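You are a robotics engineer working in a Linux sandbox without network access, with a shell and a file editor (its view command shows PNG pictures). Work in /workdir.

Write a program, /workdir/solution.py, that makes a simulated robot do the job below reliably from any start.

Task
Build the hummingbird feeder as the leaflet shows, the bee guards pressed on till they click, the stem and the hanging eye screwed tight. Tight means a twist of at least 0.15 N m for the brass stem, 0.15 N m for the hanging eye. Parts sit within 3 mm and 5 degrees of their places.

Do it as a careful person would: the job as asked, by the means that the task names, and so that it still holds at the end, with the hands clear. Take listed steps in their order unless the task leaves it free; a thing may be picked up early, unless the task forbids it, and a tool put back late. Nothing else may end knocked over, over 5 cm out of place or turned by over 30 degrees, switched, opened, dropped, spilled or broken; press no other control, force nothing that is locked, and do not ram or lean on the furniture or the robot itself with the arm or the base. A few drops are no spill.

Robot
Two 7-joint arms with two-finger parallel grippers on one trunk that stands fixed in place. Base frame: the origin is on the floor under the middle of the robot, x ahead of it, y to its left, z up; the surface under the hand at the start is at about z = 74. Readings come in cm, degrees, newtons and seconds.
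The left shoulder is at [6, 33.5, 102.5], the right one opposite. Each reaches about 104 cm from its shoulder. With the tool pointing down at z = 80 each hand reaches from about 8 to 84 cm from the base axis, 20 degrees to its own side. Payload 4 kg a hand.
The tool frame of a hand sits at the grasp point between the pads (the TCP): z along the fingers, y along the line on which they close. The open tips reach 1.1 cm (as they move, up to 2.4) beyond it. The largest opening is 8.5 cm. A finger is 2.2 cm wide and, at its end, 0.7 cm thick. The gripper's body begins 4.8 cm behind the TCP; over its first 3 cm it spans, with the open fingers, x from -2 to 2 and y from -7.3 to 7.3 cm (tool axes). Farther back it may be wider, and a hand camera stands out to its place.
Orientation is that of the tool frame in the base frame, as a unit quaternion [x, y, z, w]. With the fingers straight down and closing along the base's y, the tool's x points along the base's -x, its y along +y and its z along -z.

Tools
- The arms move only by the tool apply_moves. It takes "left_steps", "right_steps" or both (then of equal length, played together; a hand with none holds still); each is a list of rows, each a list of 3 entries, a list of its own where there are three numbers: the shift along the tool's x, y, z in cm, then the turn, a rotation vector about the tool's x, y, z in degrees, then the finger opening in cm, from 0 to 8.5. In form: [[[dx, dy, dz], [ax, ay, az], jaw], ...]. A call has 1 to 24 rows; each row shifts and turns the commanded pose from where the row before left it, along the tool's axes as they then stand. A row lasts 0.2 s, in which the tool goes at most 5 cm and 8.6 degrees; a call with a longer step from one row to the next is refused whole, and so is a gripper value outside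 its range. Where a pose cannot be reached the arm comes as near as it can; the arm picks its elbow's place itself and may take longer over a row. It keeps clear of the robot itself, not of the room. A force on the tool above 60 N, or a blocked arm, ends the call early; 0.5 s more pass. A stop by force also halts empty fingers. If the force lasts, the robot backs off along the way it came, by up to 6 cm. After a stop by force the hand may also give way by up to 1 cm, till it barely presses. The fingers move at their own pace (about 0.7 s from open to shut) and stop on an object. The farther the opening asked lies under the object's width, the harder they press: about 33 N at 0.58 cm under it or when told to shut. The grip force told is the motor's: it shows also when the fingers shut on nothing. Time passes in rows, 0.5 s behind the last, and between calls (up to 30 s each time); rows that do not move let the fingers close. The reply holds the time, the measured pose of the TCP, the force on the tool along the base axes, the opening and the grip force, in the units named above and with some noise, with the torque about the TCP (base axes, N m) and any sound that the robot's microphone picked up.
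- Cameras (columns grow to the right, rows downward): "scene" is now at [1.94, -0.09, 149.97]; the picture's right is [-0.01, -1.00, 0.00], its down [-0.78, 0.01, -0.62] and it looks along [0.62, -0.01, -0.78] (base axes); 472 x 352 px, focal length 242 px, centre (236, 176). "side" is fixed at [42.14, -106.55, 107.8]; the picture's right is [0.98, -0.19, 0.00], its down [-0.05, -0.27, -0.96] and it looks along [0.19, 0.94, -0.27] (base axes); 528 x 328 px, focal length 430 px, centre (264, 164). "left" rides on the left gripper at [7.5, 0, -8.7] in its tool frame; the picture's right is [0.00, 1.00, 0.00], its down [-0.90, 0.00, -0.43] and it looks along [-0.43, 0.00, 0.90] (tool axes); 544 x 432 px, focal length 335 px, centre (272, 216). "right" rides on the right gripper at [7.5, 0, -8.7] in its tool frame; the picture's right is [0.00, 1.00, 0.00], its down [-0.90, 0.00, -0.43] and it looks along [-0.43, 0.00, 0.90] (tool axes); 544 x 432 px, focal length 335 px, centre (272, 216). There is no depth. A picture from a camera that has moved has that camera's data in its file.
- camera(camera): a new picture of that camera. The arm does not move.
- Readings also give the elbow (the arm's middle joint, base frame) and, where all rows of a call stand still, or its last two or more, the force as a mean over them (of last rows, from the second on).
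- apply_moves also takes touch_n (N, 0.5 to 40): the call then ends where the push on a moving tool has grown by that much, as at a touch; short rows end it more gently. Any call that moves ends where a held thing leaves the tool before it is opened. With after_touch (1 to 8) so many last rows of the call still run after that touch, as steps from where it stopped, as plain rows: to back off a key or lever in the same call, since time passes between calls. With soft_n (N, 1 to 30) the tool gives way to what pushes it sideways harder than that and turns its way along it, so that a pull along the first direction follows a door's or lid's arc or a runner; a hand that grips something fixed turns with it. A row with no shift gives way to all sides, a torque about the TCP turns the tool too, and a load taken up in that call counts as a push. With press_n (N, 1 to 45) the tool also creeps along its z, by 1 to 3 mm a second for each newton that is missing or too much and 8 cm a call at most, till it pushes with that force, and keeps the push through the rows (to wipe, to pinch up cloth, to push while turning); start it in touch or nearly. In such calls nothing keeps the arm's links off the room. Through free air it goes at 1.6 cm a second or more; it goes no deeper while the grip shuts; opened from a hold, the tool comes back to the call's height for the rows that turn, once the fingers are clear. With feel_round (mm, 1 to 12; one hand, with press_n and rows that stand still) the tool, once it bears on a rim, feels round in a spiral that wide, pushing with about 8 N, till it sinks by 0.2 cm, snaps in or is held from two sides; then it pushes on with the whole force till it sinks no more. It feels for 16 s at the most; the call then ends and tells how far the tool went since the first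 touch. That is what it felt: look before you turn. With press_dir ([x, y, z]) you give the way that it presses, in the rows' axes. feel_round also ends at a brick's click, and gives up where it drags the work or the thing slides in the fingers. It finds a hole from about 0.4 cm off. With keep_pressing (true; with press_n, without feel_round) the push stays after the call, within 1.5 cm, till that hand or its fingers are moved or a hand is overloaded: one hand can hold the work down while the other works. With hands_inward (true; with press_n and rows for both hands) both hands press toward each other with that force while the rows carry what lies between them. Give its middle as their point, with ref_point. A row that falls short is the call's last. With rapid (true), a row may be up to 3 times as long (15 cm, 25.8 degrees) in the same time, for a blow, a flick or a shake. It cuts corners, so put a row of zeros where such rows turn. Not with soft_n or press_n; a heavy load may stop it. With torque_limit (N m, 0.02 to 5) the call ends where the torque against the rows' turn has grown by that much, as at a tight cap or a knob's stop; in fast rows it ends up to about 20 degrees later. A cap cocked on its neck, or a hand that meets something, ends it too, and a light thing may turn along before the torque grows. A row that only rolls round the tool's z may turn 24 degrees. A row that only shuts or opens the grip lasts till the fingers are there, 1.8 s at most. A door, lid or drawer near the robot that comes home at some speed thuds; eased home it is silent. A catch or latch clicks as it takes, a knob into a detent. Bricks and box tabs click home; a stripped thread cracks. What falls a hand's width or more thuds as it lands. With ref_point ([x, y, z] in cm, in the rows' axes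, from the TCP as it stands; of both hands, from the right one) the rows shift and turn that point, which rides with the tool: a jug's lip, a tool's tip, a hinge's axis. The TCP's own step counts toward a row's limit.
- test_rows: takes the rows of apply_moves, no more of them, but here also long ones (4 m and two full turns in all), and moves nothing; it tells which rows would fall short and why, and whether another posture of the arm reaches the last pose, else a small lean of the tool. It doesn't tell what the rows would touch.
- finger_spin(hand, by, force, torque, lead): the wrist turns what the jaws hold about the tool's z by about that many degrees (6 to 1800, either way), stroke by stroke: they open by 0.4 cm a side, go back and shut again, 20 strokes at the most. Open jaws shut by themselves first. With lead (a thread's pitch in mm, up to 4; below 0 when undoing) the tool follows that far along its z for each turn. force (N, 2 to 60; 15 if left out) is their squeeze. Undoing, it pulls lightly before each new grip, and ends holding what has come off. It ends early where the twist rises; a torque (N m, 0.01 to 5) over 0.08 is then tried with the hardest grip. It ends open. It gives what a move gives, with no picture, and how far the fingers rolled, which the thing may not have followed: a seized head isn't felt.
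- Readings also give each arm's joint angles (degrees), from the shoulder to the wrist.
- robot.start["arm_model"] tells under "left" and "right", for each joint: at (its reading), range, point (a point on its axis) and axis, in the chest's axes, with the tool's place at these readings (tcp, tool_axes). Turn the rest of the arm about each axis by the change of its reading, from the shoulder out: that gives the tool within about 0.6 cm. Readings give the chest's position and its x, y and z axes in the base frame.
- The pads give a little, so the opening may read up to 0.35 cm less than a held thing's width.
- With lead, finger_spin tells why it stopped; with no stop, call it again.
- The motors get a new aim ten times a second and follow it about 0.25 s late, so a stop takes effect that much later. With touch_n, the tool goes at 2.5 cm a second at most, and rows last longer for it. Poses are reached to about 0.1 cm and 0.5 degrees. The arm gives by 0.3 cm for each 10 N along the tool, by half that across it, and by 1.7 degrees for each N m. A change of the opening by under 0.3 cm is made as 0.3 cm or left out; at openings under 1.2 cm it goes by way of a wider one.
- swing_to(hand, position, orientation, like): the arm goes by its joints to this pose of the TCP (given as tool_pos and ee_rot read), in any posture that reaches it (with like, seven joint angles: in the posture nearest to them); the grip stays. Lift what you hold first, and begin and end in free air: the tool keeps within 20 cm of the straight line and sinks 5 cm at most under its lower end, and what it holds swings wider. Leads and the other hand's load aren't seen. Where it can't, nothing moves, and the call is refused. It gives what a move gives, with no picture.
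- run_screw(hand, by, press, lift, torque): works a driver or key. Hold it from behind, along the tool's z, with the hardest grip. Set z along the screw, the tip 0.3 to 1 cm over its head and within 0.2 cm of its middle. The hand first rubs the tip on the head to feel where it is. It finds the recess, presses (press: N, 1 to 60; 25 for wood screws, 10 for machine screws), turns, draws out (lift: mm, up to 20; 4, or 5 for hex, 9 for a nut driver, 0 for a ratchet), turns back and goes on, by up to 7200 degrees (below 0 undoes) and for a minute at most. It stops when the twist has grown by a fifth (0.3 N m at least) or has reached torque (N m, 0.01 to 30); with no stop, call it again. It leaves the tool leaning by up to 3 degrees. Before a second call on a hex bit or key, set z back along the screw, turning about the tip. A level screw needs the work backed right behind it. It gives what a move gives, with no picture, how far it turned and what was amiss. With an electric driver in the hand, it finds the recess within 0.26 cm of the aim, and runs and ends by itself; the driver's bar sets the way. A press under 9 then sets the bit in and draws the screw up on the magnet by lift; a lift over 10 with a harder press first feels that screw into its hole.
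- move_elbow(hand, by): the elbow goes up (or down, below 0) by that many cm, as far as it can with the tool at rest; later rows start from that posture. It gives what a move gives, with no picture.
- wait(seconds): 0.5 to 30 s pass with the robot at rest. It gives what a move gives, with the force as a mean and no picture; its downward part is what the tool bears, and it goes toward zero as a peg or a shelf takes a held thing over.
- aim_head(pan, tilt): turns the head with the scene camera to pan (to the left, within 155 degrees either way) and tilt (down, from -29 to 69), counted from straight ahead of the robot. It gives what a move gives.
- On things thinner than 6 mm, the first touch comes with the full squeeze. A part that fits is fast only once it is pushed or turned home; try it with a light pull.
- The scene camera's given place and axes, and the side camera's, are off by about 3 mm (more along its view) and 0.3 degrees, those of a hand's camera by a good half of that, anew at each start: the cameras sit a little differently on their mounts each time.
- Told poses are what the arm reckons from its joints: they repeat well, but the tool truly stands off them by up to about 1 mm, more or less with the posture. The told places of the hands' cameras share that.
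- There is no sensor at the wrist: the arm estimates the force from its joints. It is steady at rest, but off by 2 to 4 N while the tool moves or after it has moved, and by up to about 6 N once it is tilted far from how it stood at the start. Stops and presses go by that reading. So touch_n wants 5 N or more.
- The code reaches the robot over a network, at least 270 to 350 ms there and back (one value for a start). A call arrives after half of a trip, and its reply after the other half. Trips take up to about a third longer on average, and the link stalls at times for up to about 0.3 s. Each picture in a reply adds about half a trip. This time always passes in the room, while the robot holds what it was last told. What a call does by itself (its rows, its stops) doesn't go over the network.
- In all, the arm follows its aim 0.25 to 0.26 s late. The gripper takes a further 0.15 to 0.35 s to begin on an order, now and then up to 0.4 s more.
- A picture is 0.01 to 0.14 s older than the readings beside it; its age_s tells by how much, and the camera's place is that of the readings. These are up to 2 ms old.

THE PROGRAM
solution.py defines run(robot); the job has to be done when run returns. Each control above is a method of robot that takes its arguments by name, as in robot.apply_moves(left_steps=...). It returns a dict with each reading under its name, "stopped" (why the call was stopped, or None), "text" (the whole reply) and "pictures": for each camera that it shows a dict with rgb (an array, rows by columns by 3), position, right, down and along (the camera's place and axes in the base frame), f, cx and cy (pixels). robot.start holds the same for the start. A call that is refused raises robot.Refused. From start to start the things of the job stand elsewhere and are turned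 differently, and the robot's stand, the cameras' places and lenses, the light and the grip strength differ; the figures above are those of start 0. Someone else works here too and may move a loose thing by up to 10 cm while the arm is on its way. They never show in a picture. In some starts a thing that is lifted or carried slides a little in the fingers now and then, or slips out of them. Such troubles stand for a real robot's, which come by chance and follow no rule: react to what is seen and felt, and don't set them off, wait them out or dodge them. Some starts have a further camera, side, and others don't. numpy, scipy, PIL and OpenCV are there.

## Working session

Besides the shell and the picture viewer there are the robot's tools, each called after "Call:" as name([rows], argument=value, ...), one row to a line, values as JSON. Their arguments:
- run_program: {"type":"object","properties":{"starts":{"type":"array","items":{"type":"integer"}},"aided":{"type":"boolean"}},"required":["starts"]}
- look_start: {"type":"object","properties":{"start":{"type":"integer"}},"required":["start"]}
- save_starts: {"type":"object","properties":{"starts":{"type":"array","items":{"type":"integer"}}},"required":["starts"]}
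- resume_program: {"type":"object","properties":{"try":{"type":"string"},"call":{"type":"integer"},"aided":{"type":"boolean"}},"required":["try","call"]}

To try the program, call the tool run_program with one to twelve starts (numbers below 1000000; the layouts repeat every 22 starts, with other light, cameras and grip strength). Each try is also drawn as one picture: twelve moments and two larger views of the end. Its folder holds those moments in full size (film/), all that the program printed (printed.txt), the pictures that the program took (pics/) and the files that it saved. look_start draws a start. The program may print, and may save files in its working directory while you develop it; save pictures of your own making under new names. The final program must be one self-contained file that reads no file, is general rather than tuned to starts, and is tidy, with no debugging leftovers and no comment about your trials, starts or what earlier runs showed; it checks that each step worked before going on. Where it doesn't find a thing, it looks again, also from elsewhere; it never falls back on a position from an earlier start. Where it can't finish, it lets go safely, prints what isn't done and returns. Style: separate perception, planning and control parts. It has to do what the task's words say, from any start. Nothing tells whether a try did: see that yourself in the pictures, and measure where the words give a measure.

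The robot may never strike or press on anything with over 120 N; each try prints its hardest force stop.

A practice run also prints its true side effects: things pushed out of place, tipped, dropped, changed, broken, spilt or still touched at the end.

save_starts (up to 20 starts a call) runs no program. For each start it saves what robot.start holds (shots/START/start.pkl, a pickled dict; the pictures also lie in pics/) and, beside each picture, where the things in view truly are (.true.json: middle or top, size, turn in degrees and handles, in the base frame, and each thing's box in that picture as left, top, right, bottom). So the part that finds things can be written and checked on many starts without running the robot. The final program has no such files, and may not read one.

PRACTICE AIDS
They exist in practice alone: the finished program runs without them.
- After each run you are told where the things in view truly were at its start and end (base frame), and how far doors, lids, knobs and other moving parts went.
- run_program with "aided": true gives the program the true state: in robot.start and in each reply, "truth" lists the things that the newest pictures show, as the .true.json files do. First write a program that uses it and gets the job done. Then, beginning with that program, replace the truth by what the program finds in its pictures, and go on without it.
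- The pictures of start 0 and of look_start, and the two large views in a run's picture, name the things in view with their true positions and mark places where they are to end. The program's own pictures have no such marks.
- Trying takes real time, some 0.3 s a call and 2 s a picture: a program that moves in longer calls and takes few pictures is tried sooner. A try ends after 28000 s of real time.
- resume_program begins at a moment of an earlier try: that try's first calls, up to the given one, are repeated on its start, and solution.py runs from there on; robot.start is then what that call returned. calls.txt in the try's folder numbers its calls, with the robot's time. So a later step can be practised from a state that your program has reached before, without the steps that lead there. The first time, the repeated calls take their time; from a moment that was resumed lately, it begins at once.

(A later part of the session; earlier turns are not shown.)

View /workdir/tmp/m.png

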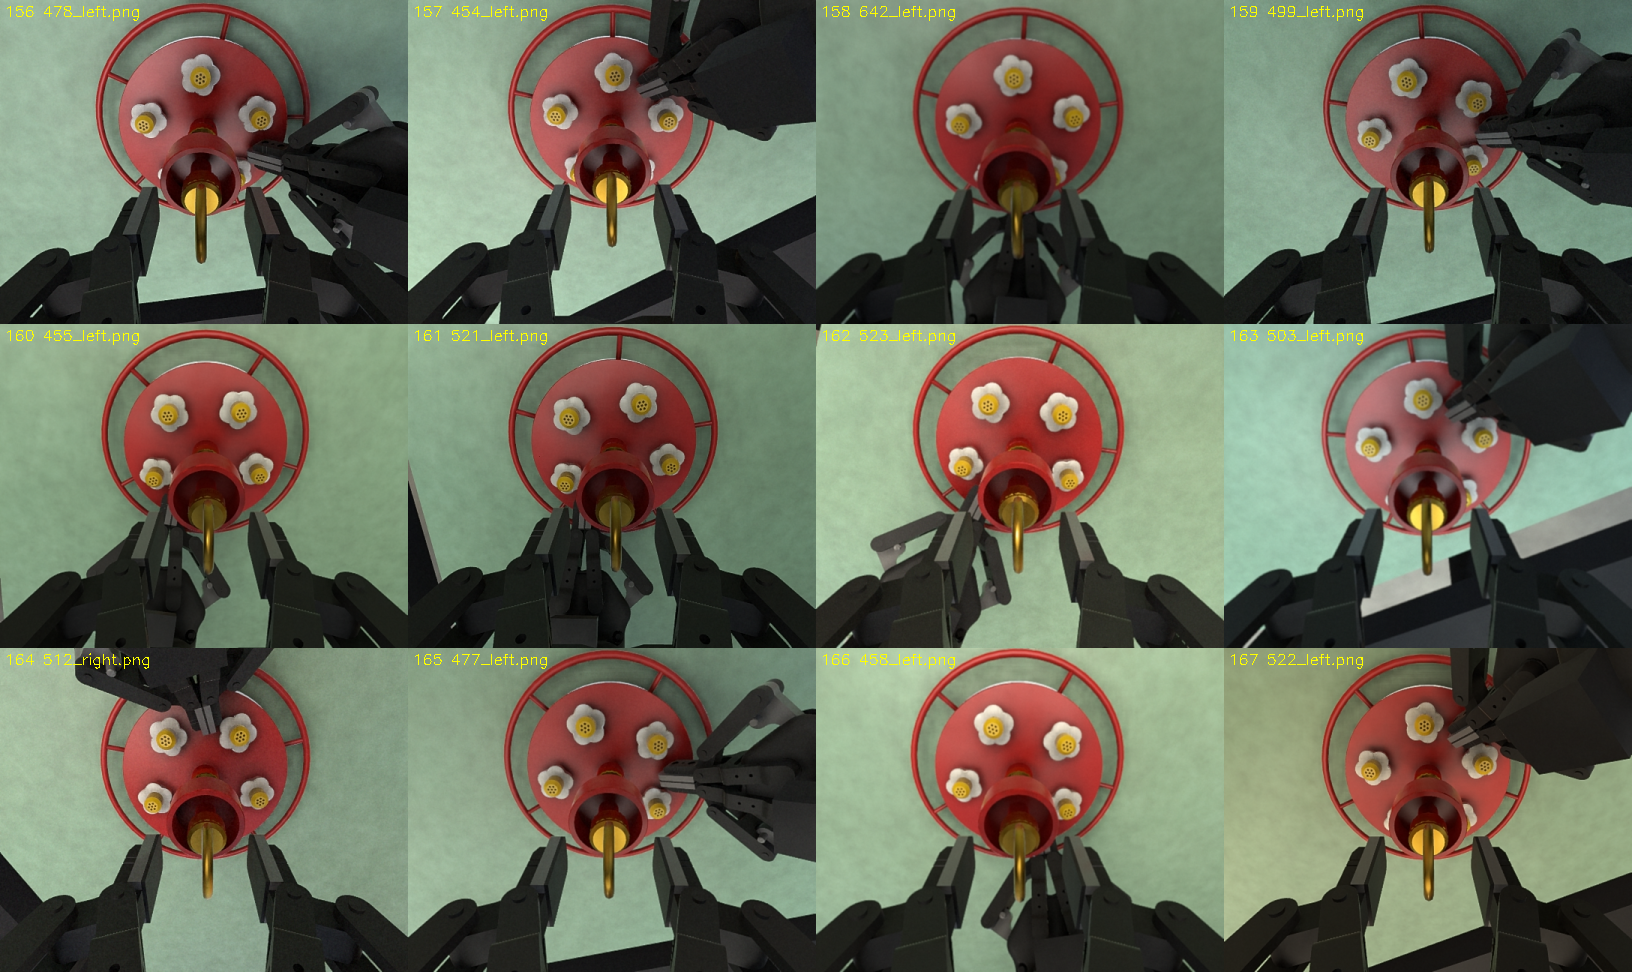

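```bash
cd /workdir; for r in 046_start155 046_start148 043_start125; do echo == $r; grep -E 'tighten_stem|brass stem' runs/$r/log.txt | grep -v -E 'travel' | sed 's/install.tighten_stem.//; s/q \[.*\]//' | cut -c1-150 | head -75; done
```

```text
== 046_start155
125 move 341s l 5 [52.85 -2.12 95.02] y-80 l0.3 w 3.23 F [ 1 -1  0] M 0.01  
126 hold_down.sight_feeder.look shot 38
129 hold_down.settle.move 351s r 6 [50.74 -7.98 82.83] y92 l35.0 w 0.0 F [-2  1  1] M -0.19  
130 hold_down.feel 355s r 13 [50.74 -8.   80.4 ] y91 l35.0 w 0.0 F [-3  1  4] M -0.02  stopped in row 12 (right hand): the force on the tool changed b
131 hold_down.feel 356s r 5 [50.75 -7.98 80.36] y92 l35.3 w 0.0 F [-8 -2 26] M -0.01  
132 hold_down.look shot 39
134 settle.move 362s l 5 [52.92 -1.51 84.97] y-90 l25.1 w 3.85 F [2 0 0] M -0.1  
135 feel 365s l 12 [52.92 -1.5  81.91] y-90 l25.1 w 3.85 F [ 2  1 -1] M -0.14  
136 wrench.grip 366s l 2 [53.07 -1.48 81.96] y-90 l25.1 w 2.6 F [ 5  0 -1] M -0.15  
137 wrench 370s l 16 [53.24 -1.52 81.94] y-115 l25.0 w 2.53 F [0 1 0] M -0.02  stopped in row 11 (left hand): the torque grew by the amount asked; th
138 wrench.twist_released 372s l 0 [53.31 -1.49 81.94] y-115 l25.0 w 2.53 F [0 1 0] M -0.01  
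139 wrench.twist_released.grip 374s l 2 [53.39 -1.49 81.93] y-115 l25.0 w 3.85 F [0 1 0] M 0.03  
140 wrench.twist_released 375s l 0 [53.38 -1.49 81.92] y-115 l25.0 w 3.85 F [1 1 0] M 0.02  
>>> The brass stem took a twist of -0.03 N m.
141 376s l 4 [53.14 -1.38 81.96] y-90 l25.1 w 3.85 F [ 3 -1  1] M -0.21  
142 wrench.grip 378s l 2 [53.11 -1.38 81.98] y-90 l25.0 w 2.55 F [ 2 -1  1] M -0.24  
143 wrench 384s l 19 [53.96 -1.49 81.98] y-129 l24.7 w 2.55 F [3 0 0] M -0.07  stopped in row 16 (left hand): the torque grew by the amount asked; th
144 wrench.twist_released 385s l 0 [53.97 -1.49 81.98] y-129 l24.7 w 2.55 F [2 1 0] M -0.09  
145 wrench.twist_released.grip 387s l 2 [53.97 -1.49 81.99] y-129 l24.7 w 3.76 F [3 0 0] M -0.05  
146 wrench.twist_released 388s l 0 [53.97 -1.49 81.98] y-129 l24.7 w 3.76 F [3 1 0] M -0.05  
>>> The brass stem took a twist of -0.04 N m.
147 390s l 6 [53.3  -0.99 82.01] y-90 l24.7 w 3.76 F [4 0 0] M -0.32  
148 wrench.grip 392s l 2 [53.4  -0.96 81.95] y-90 l24.7 w 2.53 F [5 0 0] M -0.35  
149 wrench 396s l 23 [54.17 -1.2  81.95] y-112 l24.6 w 2.53 F [ 4  1 -1] M 0.0  stopped in row 10 (left hand): the torque grew by the amount asked; th
150 wrench.twist_released 398s l 0 [54.17 -1.2  81.95] y-112 l24.6 w 2.53 F [ 3  1 -1] M -0.04  
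151 wrench.twist_released.grip 399s l 2 [54.18 -1.2  81.95] y-112 l24.6 w 3.85 F [ 3  1 -1] M -0.11  
152 wrench.twist_released 401s l 0 [54.17 -1.2  81.95] y-112 l24.6 w 3.85 F [ 3  1 -1] M -0.12  
>>> The brass stem took a twist of 0.08 N m.
153 402s l 4 [53.69 -0.81 81.98] y-90 l24.6 w 3.85 F [ 2 -1 -2] M -0.17  
154 wrench.grip 404s l 2 [53.74 -0.8  82.  ] y-90 l24.6 w 2.55 F [ 4  0 -1] M -0.15  
155 wrench 408s l 13 [54.62 -1.37 82.  ] y-123 l24.6 w 2.53 F [7 0 0] M 0.19  
156 wrench.twist_released 410s l 0 [54.61 -1.36 82.  ] y-123 l24.6 w 2.53 F [7 0 0] M 0.14  
157 wrench.twist_released.grip 412s l 2 [54.67 -1.39 81.97] y-123 l24.7 w 3.85 F [2 2 0] M -0.02  
158 wrench.twist_released 413s l 0 [54.67 -1.39 81.99] y-123 l24.6 w 3.85 F [2 2 0] M -0.02  
>>> The brass stem took a twist of 0.16 N m.
159 415s l 5 [53.66 -0.76 81.93] y-90 l24.7 w 3.85 F [ 2  0 -2] M -0.11  
160 wrench.grip 417s l 2 [53.8  -0.68 82.02] y-90 l24.6 w 2.53 F [4 0 1] M 0.06  
161 wrench 425s l 18 [55.22 -1.46 82.01] y-131 l23.8 w 2.55 F [3 1 1] M 0.0  stopped in row 18 (left hand): the torque grew by the amount asked; th
162 wrench.twist_released 426s l 0 [55.22 -1.46 82.01] y-131 l23.7 w 2.55 F [3 1 0] M -0.07  
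163 wrench.twist_released.grip 428s l 2 [55.24 -1.47 82.02] y-132 l23.7 w 3.85 F [3 0 0] M -0.08  
164 wrench.twist_released 429s l 0 [55.24 -1.47 82.01] y-132 l23.7 w 3.85 F [3 0 1] M -0.1  
>>> The brass stem took a twist of 0.03 N m.
165 431s l 6 [54.16 -0.03 82.01] y-91 l23.7 w 3.85 F [3 1 1] M -0.18  
166 wrench.grip 433s l 2 [54.19 -0.02 82.04] y-91 l23.7 w 0.0 F [3 2 0] M -0.27  
167 wrench 438s l 21 [55.2  -2.04 81.93] y-146 l23.6 w 0.0 F [2 1 0] M -0.1  
168 wrench.twist_released 440s l 0 [55.22 -2.01 81.94] y-146 l23.6 w 0.0 F [ 2  1 -1] M -0.08  
169 wrench.twist_released.grip 441s l 2 [55.14 -2.03 81.84] y-146 l23.6 w 3.92 F [ 2 -1 -4] M -0.07  
170 wrench.twist_released 443s l 0 [55.15 -2.02 81.84] y-146 l23.6 w 3.92 F [ 1 -1 -4] M -0.08  
>>> The brass stem took a twist of 0.00 N m.
171 445s l 8 [54.08  0.02 82.01] y-91 l24.0 w 3.81 F [ 2 -1 -1] M -0.03  
>>> Trouble: the brass stem isn't tight.
194 move 506s l 5 [54.56 -5.17 95.01] y-120 l0.0 w 3.23 F [ 2 -1 -1] M -0.05  
195 hold_down.sight_feeder.look shot 47
198 hold_down.settle.move 516s r 6 [ 54.66 -11.24  82.92] y93 l35.2 w 0.0 F [-2  1  2] M -0.01  
199 hold_down.settle.move 517s r 1 [ 54.76 -11.25  82.83] y93 l35.2 w 0.0 F [-2  1  2] M -0.02  
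200 hold_down.feel 520s r 13 [ 54.76 -11.26  80.39] y93 l35.2 w 0.0 F [-1  1  3] M 0.08  stopped in row 13 (right hand): the force on the tool changed
201 hold_down.feel 522s r 5 [ 54.78 -11.25  80.36] y93 l35.6 w 0.0 F [-6 -2 25] M 0.11  
202 hold_down.look shot 48
204 settle.move 528s l 5 [54.48 -4.46 84.96] y-80 l24.9 w 3.85 F [3 0 0] M -0.18  
205 feel 531s l 12 [54.44 -4.4  81.95] y-80 l24.9 w 3.85 F [ 2 -1  0] M -0.17  
206 wrench.grip 533s l 2 [54.64 -4.36 81.95] y-80 l25.0 w 2.55 F [ 5 -1 -1] M -0.17  
207 wrench 538s l 16 [55.11 -4.51 81.99] y-121 l25.0 w 2.53 F [4 0 0] M 0.32  
208 wrench.twist_released 539s l 0 [55.12 -4.5  81.99] y-121 l25.1 w 2.53 F [4 0 0] M 0.27  
209 wrench.twist_released.grip 541s l 2 [54.99 -4.49 81.96] y-122 l25.1 w 3.85 F [ 1  0 -1] M -0.12  
210 wrench.twist_released 542s l 0 [55.   -4.49 81.96] y-122 l25.1 w 3.85 F [ 1  0 -1] M -0.1  
>>> The brass stem took a twist of 0.37 N m.
211 545s l 6 [54.5  -4.48 81.9 ] y-80 l25.1 w 3.85 F [ 2  1 -1] M -0.2  
212 wrench.grip 546s l 2 [54.72 -4.37 82.  ] y-80 l25.1 w 2.6 F [4 1 0] M 0.0  
213 wrench 552s l 19 [55.2  -4.58 81.99] y-130 l24.8 w 2.6 F [6 0 1] M 0.33  
214 wrench.twist_released 553s l 0 [55.2  -4.58 81.99] y-130 l24.8 w 2.6 F [6 0 1] M 0.3  
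215 wrench.twist_released.grip 556s l 2 [55.16 -4.57 82.03] y-130 l24.8 w 3.81 F [3 1 0] M -0.02  
216 wrench.twist_released 557s l 0 [55.16 -4.57 82.02] y-130 l24.8 w 3.81 F [2 1 0] M -0.03  
>>> The brass stem took a twist of 0.33 N m.
217 back_off.rise.move 559s l 6 [55.02 -4.61 93.94] y-131 l25.1 w 3.81 F [ 2  0 -1] M -0.06  
218 back_off.rise.move 560s r 1 [ 54.65 -11.32  81.52] y92 l34.9 w 0.0 F [0 2 0] M 0.11  
== 046_start148
140 move 383s l 5 [48.   -3.3  94.97] y-84 l0.1 w 3.24 F [ 2 -1 -2] M -0.05  
141 hold_down.sight_feeder.look shot 42
144 hold_down.settle.move 393s r 6 [47.06 -9.3  82.77] y94 l35.2 w 0.0 F [-2 -1  0] M -0.13  
145 hold_down.feel 396s r 13 [47.11 -9.39 80.4 ] y94 l35.3 w 0.0 F [-1 -1  2] M 0.08  stopped in row 12 (right hand): the force on the tool changed by
146 hold_down.feel 398s r 5 [47.12 -9.37 80.37] y94 l35.5 w 0.0 F [-6 -4 26] M 0.08  
147 hold_down.look shot 43
149 settle.move 404s l 6 [47.76 -2.54 84.87] y-80 l25.1 w 3.85 F [ 2  0 -2] M -0.13  
150 feel 407s l 12 [47.73 -2.48 81.88] y-80 l25.1 w 3.85 F [ 1  1 -1] M -0.07  
151 wrench.grip 409s l 2 [47.83 -2.47 81.91] y-80 l25.1 w 2.52 F [2 1 0] M 0.0  
152 wrench 414s l 16 [48.34 -2.58 81.96] y-122 l25.1 w 2.56 F [3 1 1] M 0.31  
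153 wrench.twist_released 415s l 0 [48.34 -2.57 81.96] y-122 l25.1 w 2.56 F [3 1 1] M 0.28  
154 wrench.twist_released.grip 417s l 2 [48.22 -2.58 81.86] y-122 l25.1 w 3.82 F [ 0  2 -2] M 0.06  
155 wrench.twist_released 418s l 0 [48.22 -2.57 81.9 ] y-122 l25.1 w 3.82 F [ 1  2 -2] M 0.06  
>>> The brass stem took a twist of 0.22 N m.
156 420s l 6 [47.76 -2.32 81.91] y-80 l25.0 w 3.82 F [0 0 0] M -0.03  
157 wrench.grip 422s l 2 [47.83 -2.33 81.97] y-80 l25.2 w 2.56 F [ 2  0 -2] M 0.03  
158 wrench 427s l 19 [48.4  -2.62 81.97] y-131 l24.9 w 2.59 F [ 3  1 -1] M 0.15  
159 wrench.twist_released 428s l 0 [48.39 -2.61 81.97] y-131 l24.9 w 2.59 F [ 3  1 -1] M 0.16  
160 wrench.twist_released.grip 430s l 2 [48.26 -2.5  81.9 ] y-131 l24.9 w 3.85 F [2 1 2] M -0.12  
161 wrench.twist_released 431s l 0 [48.27 -2.5  81.9 ] y-131 l24.9 w 3.85 F [2 1 2] M -0.12  
>>> The brass stem took a twist of 0.28 N m.
162 back_off.rise.move 434s l 6 [48.25 -2.65 93.95] y-131 l25.2 w 3.85 F [ 1  2 -2] M 0.06  
163 back_off.rise.move 435s r 1 [47.   -9.44 81.6 ] y94 l35.0 w 0.0 F [-2 -3  2] M -0.07  
164 back_off.move 437s r 6 [ 47.54 -15.15  90.13] y94 l34.8 w 0.0 F [-2  0  0] M -0.23  
== 043_start125
148 move 392s l 5 [50.42 -1.18 95.01] y-81 l0.2 w 3.16 F [-1  0 -2] M -0.14  
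149 hold_down.sight_feeder.look shot 44
152 hold_down.settle.move 403s r 6 [49.11 -7.18 82.75] y88 l35.0 w 0.0 F [0 1 2] M 0.11  
153 hold_down.settle.move 404s r 1 [49.05 -7.22 82.91] y88 l35.0 w 0.0 F [1 1 0] M 0.13  
154 hold_down.feel 407s r 13 [49.06 -7.2  80.37] y88 l35.0 w 0.0 F [1 1 3] M 0.21  stopped in row 12 (right hand): the force on the tool changed by as
155 hold_down.feel 409s r 5 [49.09 -7.19 80.33] y88 l35.3 w 0.0 F [-4 -2 27] M 0.21  
156 hold_down.look shot 45
158 settle.move 414s l 5 [50.43 -0.53 84.93] y-90 l25.2 w 3.83 F [2 0 2] M -0.11  
159 feel 418s l 12 [50.43 -0.52 81.95] y-90 l25.0 w 3.83 F [3 0 2] M -0.28  
160 wrench.grip 419s l 2 [50.61 -0.49 81.95] y-90 l25.0 w 2.61 F [5 0 1] M -0.25  
161 wrench 425s l 16 [50.98 -0.65 81.96] y-132 l25.1 w 2.61 F [3 1 2] M 0.15  
162 wrench.twist_released 427s l 0 [50.97 -0.65 81.96] y-132 l25.1 w 2.61 F [3 1 2] M 0.16  
163 wrench.twist_released.grip 428s l 2 [50.88 -0.65 81.95] y-132 l24.8 w 3.8 F [0 1 0] M -0.04  
164 wrench.twist_released 430s l 0 [50.89 -0.65 81.96] y-132 l24.8 w 3.8 F [0 1 0] M -0.02  
>>> The brass stem took a twist of 0.18 N m.
165 432s l 6 [50.4  -0.43 81.96] y-90 l25.2 w 3.8 F [3 0 1] M -0.31  
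166 wrench.grip 434s l 2 [50.62 -0.39 81.94] y-90 l25.2 w 2.55 F [5 0 1] M -0.21  
167 wrench 440s l 19 [51.03 -0.69 81.98] y-141 l25.0 w 2.52 F [2 0 2] M 0.07  
168 wrench.twist_released 441s l 0 [51.03 -0.69 81.98] y-141 l25.0 w 2.52 F [3 0 3] M 0.02  
169 wrench.twist_released.grip 443s l 2 [50.9  -0.68 81.97] y-141 l25.0 w 3.83 F [0 0 2] M -0.01  
170 wrench.twist_released 444s l 0 [50.9  -0.67 81.96] y-141 l25.0 w 3.83 F [0 0 2] M -0.02  
>>> The brass stem took a twist of 0.04 N m.
171 447s l 8 [50.36 -0.29 81.92] y-90 l24.9 w 3.83 F [ 3 -1 -2] M -0.28  
172 wrench.grip 448s l 2 [50.6  -0.29 82.07] y-90 l25.0 w 2.55 F [ 6 -2 -2] M -0.16  
173 wrench 456s l 23 [51.07 -0.72 82.07] y-149 l25.2 w 2.55 F [ 3 -2  3] M 0.1  
174 wrench.twist_released 457s l 0 [51.07 -0.72 82.07] y-149 l25.0 w 2.55 F [ 4 -1  3] M 0.07  
175 wrench.twist_released.grip 458s l 2 [50.93 -0.64 81.97] y-150 l25.1 w 3.77 F [ 2 -2  1] M -0.25  
176 wrench.twist_released 460s l 0 [50.94 -0.64 81.97] y-150 l25.1 w 3.77 F [ 2 -1  1] M -0.23  
>>> The brass stem took a twist of 0.30 N m.
177 back_off.rise.move 462s l 6 [50.98 -0.82 93.93] y-150 l25.1 w 3.77 F [ 0  1 -1] M 0.03  
178 back_off.rise.move 463s r 1 [48.93 -7.3  81.54] y88 l34.6 w 0.0 F [ 0  1 -2] M 0.04  
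179 back_off.move 465s r 6 [ 48.84 -12.99  90.07] y88 l34.6 w 0.0 F [ 0  2 -2] M -0.01  
```

```bash
cd /workdir; for d in runs/04[0346]_* runs/050_*; do echo -n "$(basename $d): "; grep -o 'brass stem took a twist of [-0-9.]*' $d/printed.txt | awk '{printf "%s ", $NF}'; echo -n " | "; grep -o 'eye took a twist of [-0-9.]*' $d/printed.txt | awk '{printf "%s ", $NF}'; echo; done
```

```text
040_start110: -0.16 0.10 0.20  | 0.45 
040_start111: 0.27 0.20  | 0.33 
040_start112: 0.12 0.07 0.11 0.37  | 0.25 0.61 
040_start113: 0.31 0.00  | 0.63 
040_start114: 0.02 0.13 0.37  | 0.08 0.30 
040_start115: 0.40 -0.01  | 0.34 
040_start116: 0.44 0.28  | 0.04 0.30 
040_start117: 0.13 0.38  | 0.05 0.58 
040_start118: -0.14 0.49  | 0.30 
040_start119: -0.01 0.21  | 0.46 
040_start120: -0.07 0.42  | -0.02 0.20 0.31 
040_start121: 0.09 -0.19 0.39  | 
043_start122: 0.20 -0.14  | 0.06 0.31 
043_start123: 0.04 -0.03 0.00 0.50  | -0.05 0.28 0.42 
043_start124: -0.02 0.31  | 0.34 
043_start125: 0.18 0.04 0.30  | 0.25 0.49 
043_start126: 0.18 0.50  | 0.34 
043_start127: 0.02 0.39  | 0.31 
043_start128: 0.28 0.07  | 0.38 
043_start129: 0.12 0.14 0.14 0.16 0.22  | 0.42 
043_start130: -0.06 0.32  | 0.22 0.49 
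043_start131: 0.10 0.39  | 0.30 
043_start132: 0.22 0.03  | 0.03 0.21 0.37 
043_start133: -0.07 0.41  | 0.32 
044_start134: 0.09 0.15 -0.16 0.32  | 0.44 
044_start135: 0.41 0.22  | 0.44 
044_start136: 0.17 0.30  | 0.39 
044_start137: 0.05 0.17 0.00 0.45  | 0.39 
044_start138: 0.38 0.51  | 0.03 0.14 0.41 
044_start139: -0.08 0.53  | 0.02 0.17 0.44 
044_start140: -0.01 0.24  | 0.13 0.41 
044_start141: -0.06 0.26  | 0.39 
044_start142: 0.07 0.18 0.16 0.19 0.26  | 0.21 0.67 
044_start143: 0.37 0.21  | 0.40 
044_start144: 0.17 0.33  | 0.46 
044_start145: 0.23 0.36  | 0.32 
046_start144: -0.09 0.16 0.20  | 0.28 0.00 0.46 
046_start145: 0.11 0.08 0.26  | 0.38 
046_start146: 0.51 0.01  | 0.35 
046_start147: 0.27 0.05  | 0.27 0.52 
046_start148: 0.22 0.28  | 
046_start149: 0.37 0.02  | 0.28 0.51 
046_start150: 0.01 0.29  | 0.35 
046_start151: 0.04 -0.07 0.05 0.23  | 0.39 
046_start152: 0.34 0.00  | 0.22 0.38 
046_start153: 0.22 -0.15  | 0.34 
046_start154: 0.31 0.11  | 0.32 
046_start155: -0.03 -0.04 0.08 0.16 0.03 0.00 0.37 0.33  | 0.02 0.17 0.36 
050_start156: 0.08 -0.03 0.22  | -0.10 0.27 0.41 
050_start157: 0.38 0.27  | 0.26 0.42 
050_start158: 0.04 0.08 0.09 0.12 -0.01 -0.01 0.10 -0.11 0.30  | 0.34 
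050_start159: 0.11 0.01 0.04 0.05 0.24  | 0.24 0.05 0.45 
050_start160: 0.33 0.38  | 0.03 -0.02 0.23 0.61 
050_start161: 0.16 0.20  | 0.33 
050_start162: 0.07 0.15 0.15 0.17 0.11 0.21  | 0.39 
050_start163: 0.34 0.39  | 0.49 
050_start164: 0.18 0.12 0.33  | 0.28 0.34 
050_start165: 0.01 0.37  | 0.42 
050_start166: 0.13 0.23  | 0.38 
050_start167: 0.21 0.25  | 0.35 
```

```bash
cd /workdir; cat tmp/pm.py; ls runs/050_start158/pics | grep png | tr '\n' ' ' | cut -c1-1500; sed -n 200,245p runs/050_start158/calls.txt | tr '\n' ';'
```

```text
import sys,glob,json,os,cv2,numpy as np
r=f'/workdir/runs/{sys.argv[1]}'
P=sorted([p for p in glob.glob(r+'/pics/*.png') if 'left' in p or 'right' in p],key=lambda p:int(os.path.basename(p).split('_')[0]))
if len(sys.argv)==2:
    for p in P:
        j=json.load(open(p[:-4]+'.json')); print(os.path.basename(p)[:-4],np.round(j['position'],0).astype(int).tolist(),end='; ')
    sys.exit()
T=[]
for n in sys.argv[2:]:
    p=[p for p in P if int(os.path.basename(p).split('_')[0])==int(n)][0]; im=cv2.imread(p)
    if len(sys.argv)>8: im=cv2.resize(im,(408,324),interpolation=cv2.INTER_AREA)
    cv2.putText(im,os.path.basename(p),(4,16),0,.5,(0,255,255),1); T.append(im)
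w=4 if len(sys.argv)>8 else 3
while len(T)%w: T.append(T[0]*0)
cv2.imwrite('/workdir/tmp/m.png',np.vstack([np.hstack(T[i:i+w]) for i in range(0,len(T),w)]))
000_left.png 000_right.png 000_scene.png 000_side.png 006_left.png 009_left.png 011_left.png 014_left.png 016_left.png 019_left.png 023_right.png 025_right.png 028_right.png 030_right.png 033_right.png 035_right.png 038_right.png 044_right.png 054_left.png 059_left.png 067_left.png 069_left.png 074_left.png 078_left.png 085_left.png 089_right.png 096_right.png 099_right.png 108_right.png 113_left.png 118_left.png 126_left.png 131_left.png 133_left.png 144_left.png 148_left.png 152_left.png 155_left.png 159_left.png 163_left.png 166_left.png 170_left.png 173_left.png 177_left.png 180_left.png 184_left.png 187_left.png 191_left.png 195_left.png 202_left.png 253_left.png 255_left.png 256_left.png 258_left.png 261_left.png 267_left.png 269_left.png 271_left.png 273_left.png 275_left.png 279_left.png 283_left.png 291_left.png 295_left.png 302_left.png 307_left.png 309_left.png 314_left.png 317_left.png 321_left.png 324_left.png 327_left.png 331_left.png 334_left.png 337_left.png 340_left.png 344_left.png 347_left.png 349_left.png 355_left.png 384_right.png 389_right.png 391_right.png 397_right.png 399_right.png 404_right.png 406_right.png 414_right.png 417_left.png 421_left.png 423_left.png 429_left.png 432_right.png 436_right.png 438_right.png 444_right.png 446_right.png 451_right.png 455_right.png 460_right.png 462_right.png 466_right.png 468_right.png 472_right.png 475_right.png 480_right.png 486_right.png 488_right.png 493_right.png 498_right.png 502_right.png 504_right.png 50
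200 563.2 s apply_moves;201 564.6 s wait;202 566.8 s apply_moves;203 568.1 s wait;204 570.6 s apply_moves;205 572.2 s apply_moves;206 574.0 s apply_moves;207 576.1 s apply_moves;208 577.9 s apply_moves;209 583.9 s apply_moves;210 585.5 s apply_moves;211 589.1 s apply_moves;212 589.5 s camera;213 592.2 s apply_moves;214 592.6 s camera;215 594.4 s camera;216 600.5 s apply_moves;217 600.9 s camera;218 607.0 s apply_moves;219 608.7 s apply_moves;220 609.0 s camera;221 615.0 s apply_moves;222 616.7 s apply_moves;223 618.8 s swing_to;224 623.0 s apply_moves;225 623.4 s camera;226 625.6 s apply_moves;227 626.0 s camera;228 630.2 s apply_moves;229 630.5 s camera;230 636.0 s apply_moves;231 636.4 s camera;232 641.0 s apply_moves;233 641.4 s camera;234 647.4 s apply_moves;235 652.3 s apply_moves;236 652.6 s camera;237 660.6 s apply_moves;238 663.0 s apply_moves;239 664.8 s apply_moves;240 665.1 s camera;241 671.0 s apply_moves;242 674.3 s apply_moves;243 675.9 s apply_moves;244 677.0 s apply_moves;245 683.0 s apply_moves;
```

```bash
cd /workdir && cmp solution.py tmp/final_v050.py && echo same && python3 -m py_compile solution.py && wc -l solution.py && grep -nE "open\(|pickle|np\.load|imread|imwrite|truth" solution.py | head; ls -d */ | head -30
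```

```text
same
2385 solution.py
__pycache__/
pics/
runs/
shots/
src/
start0/
tmp/
```

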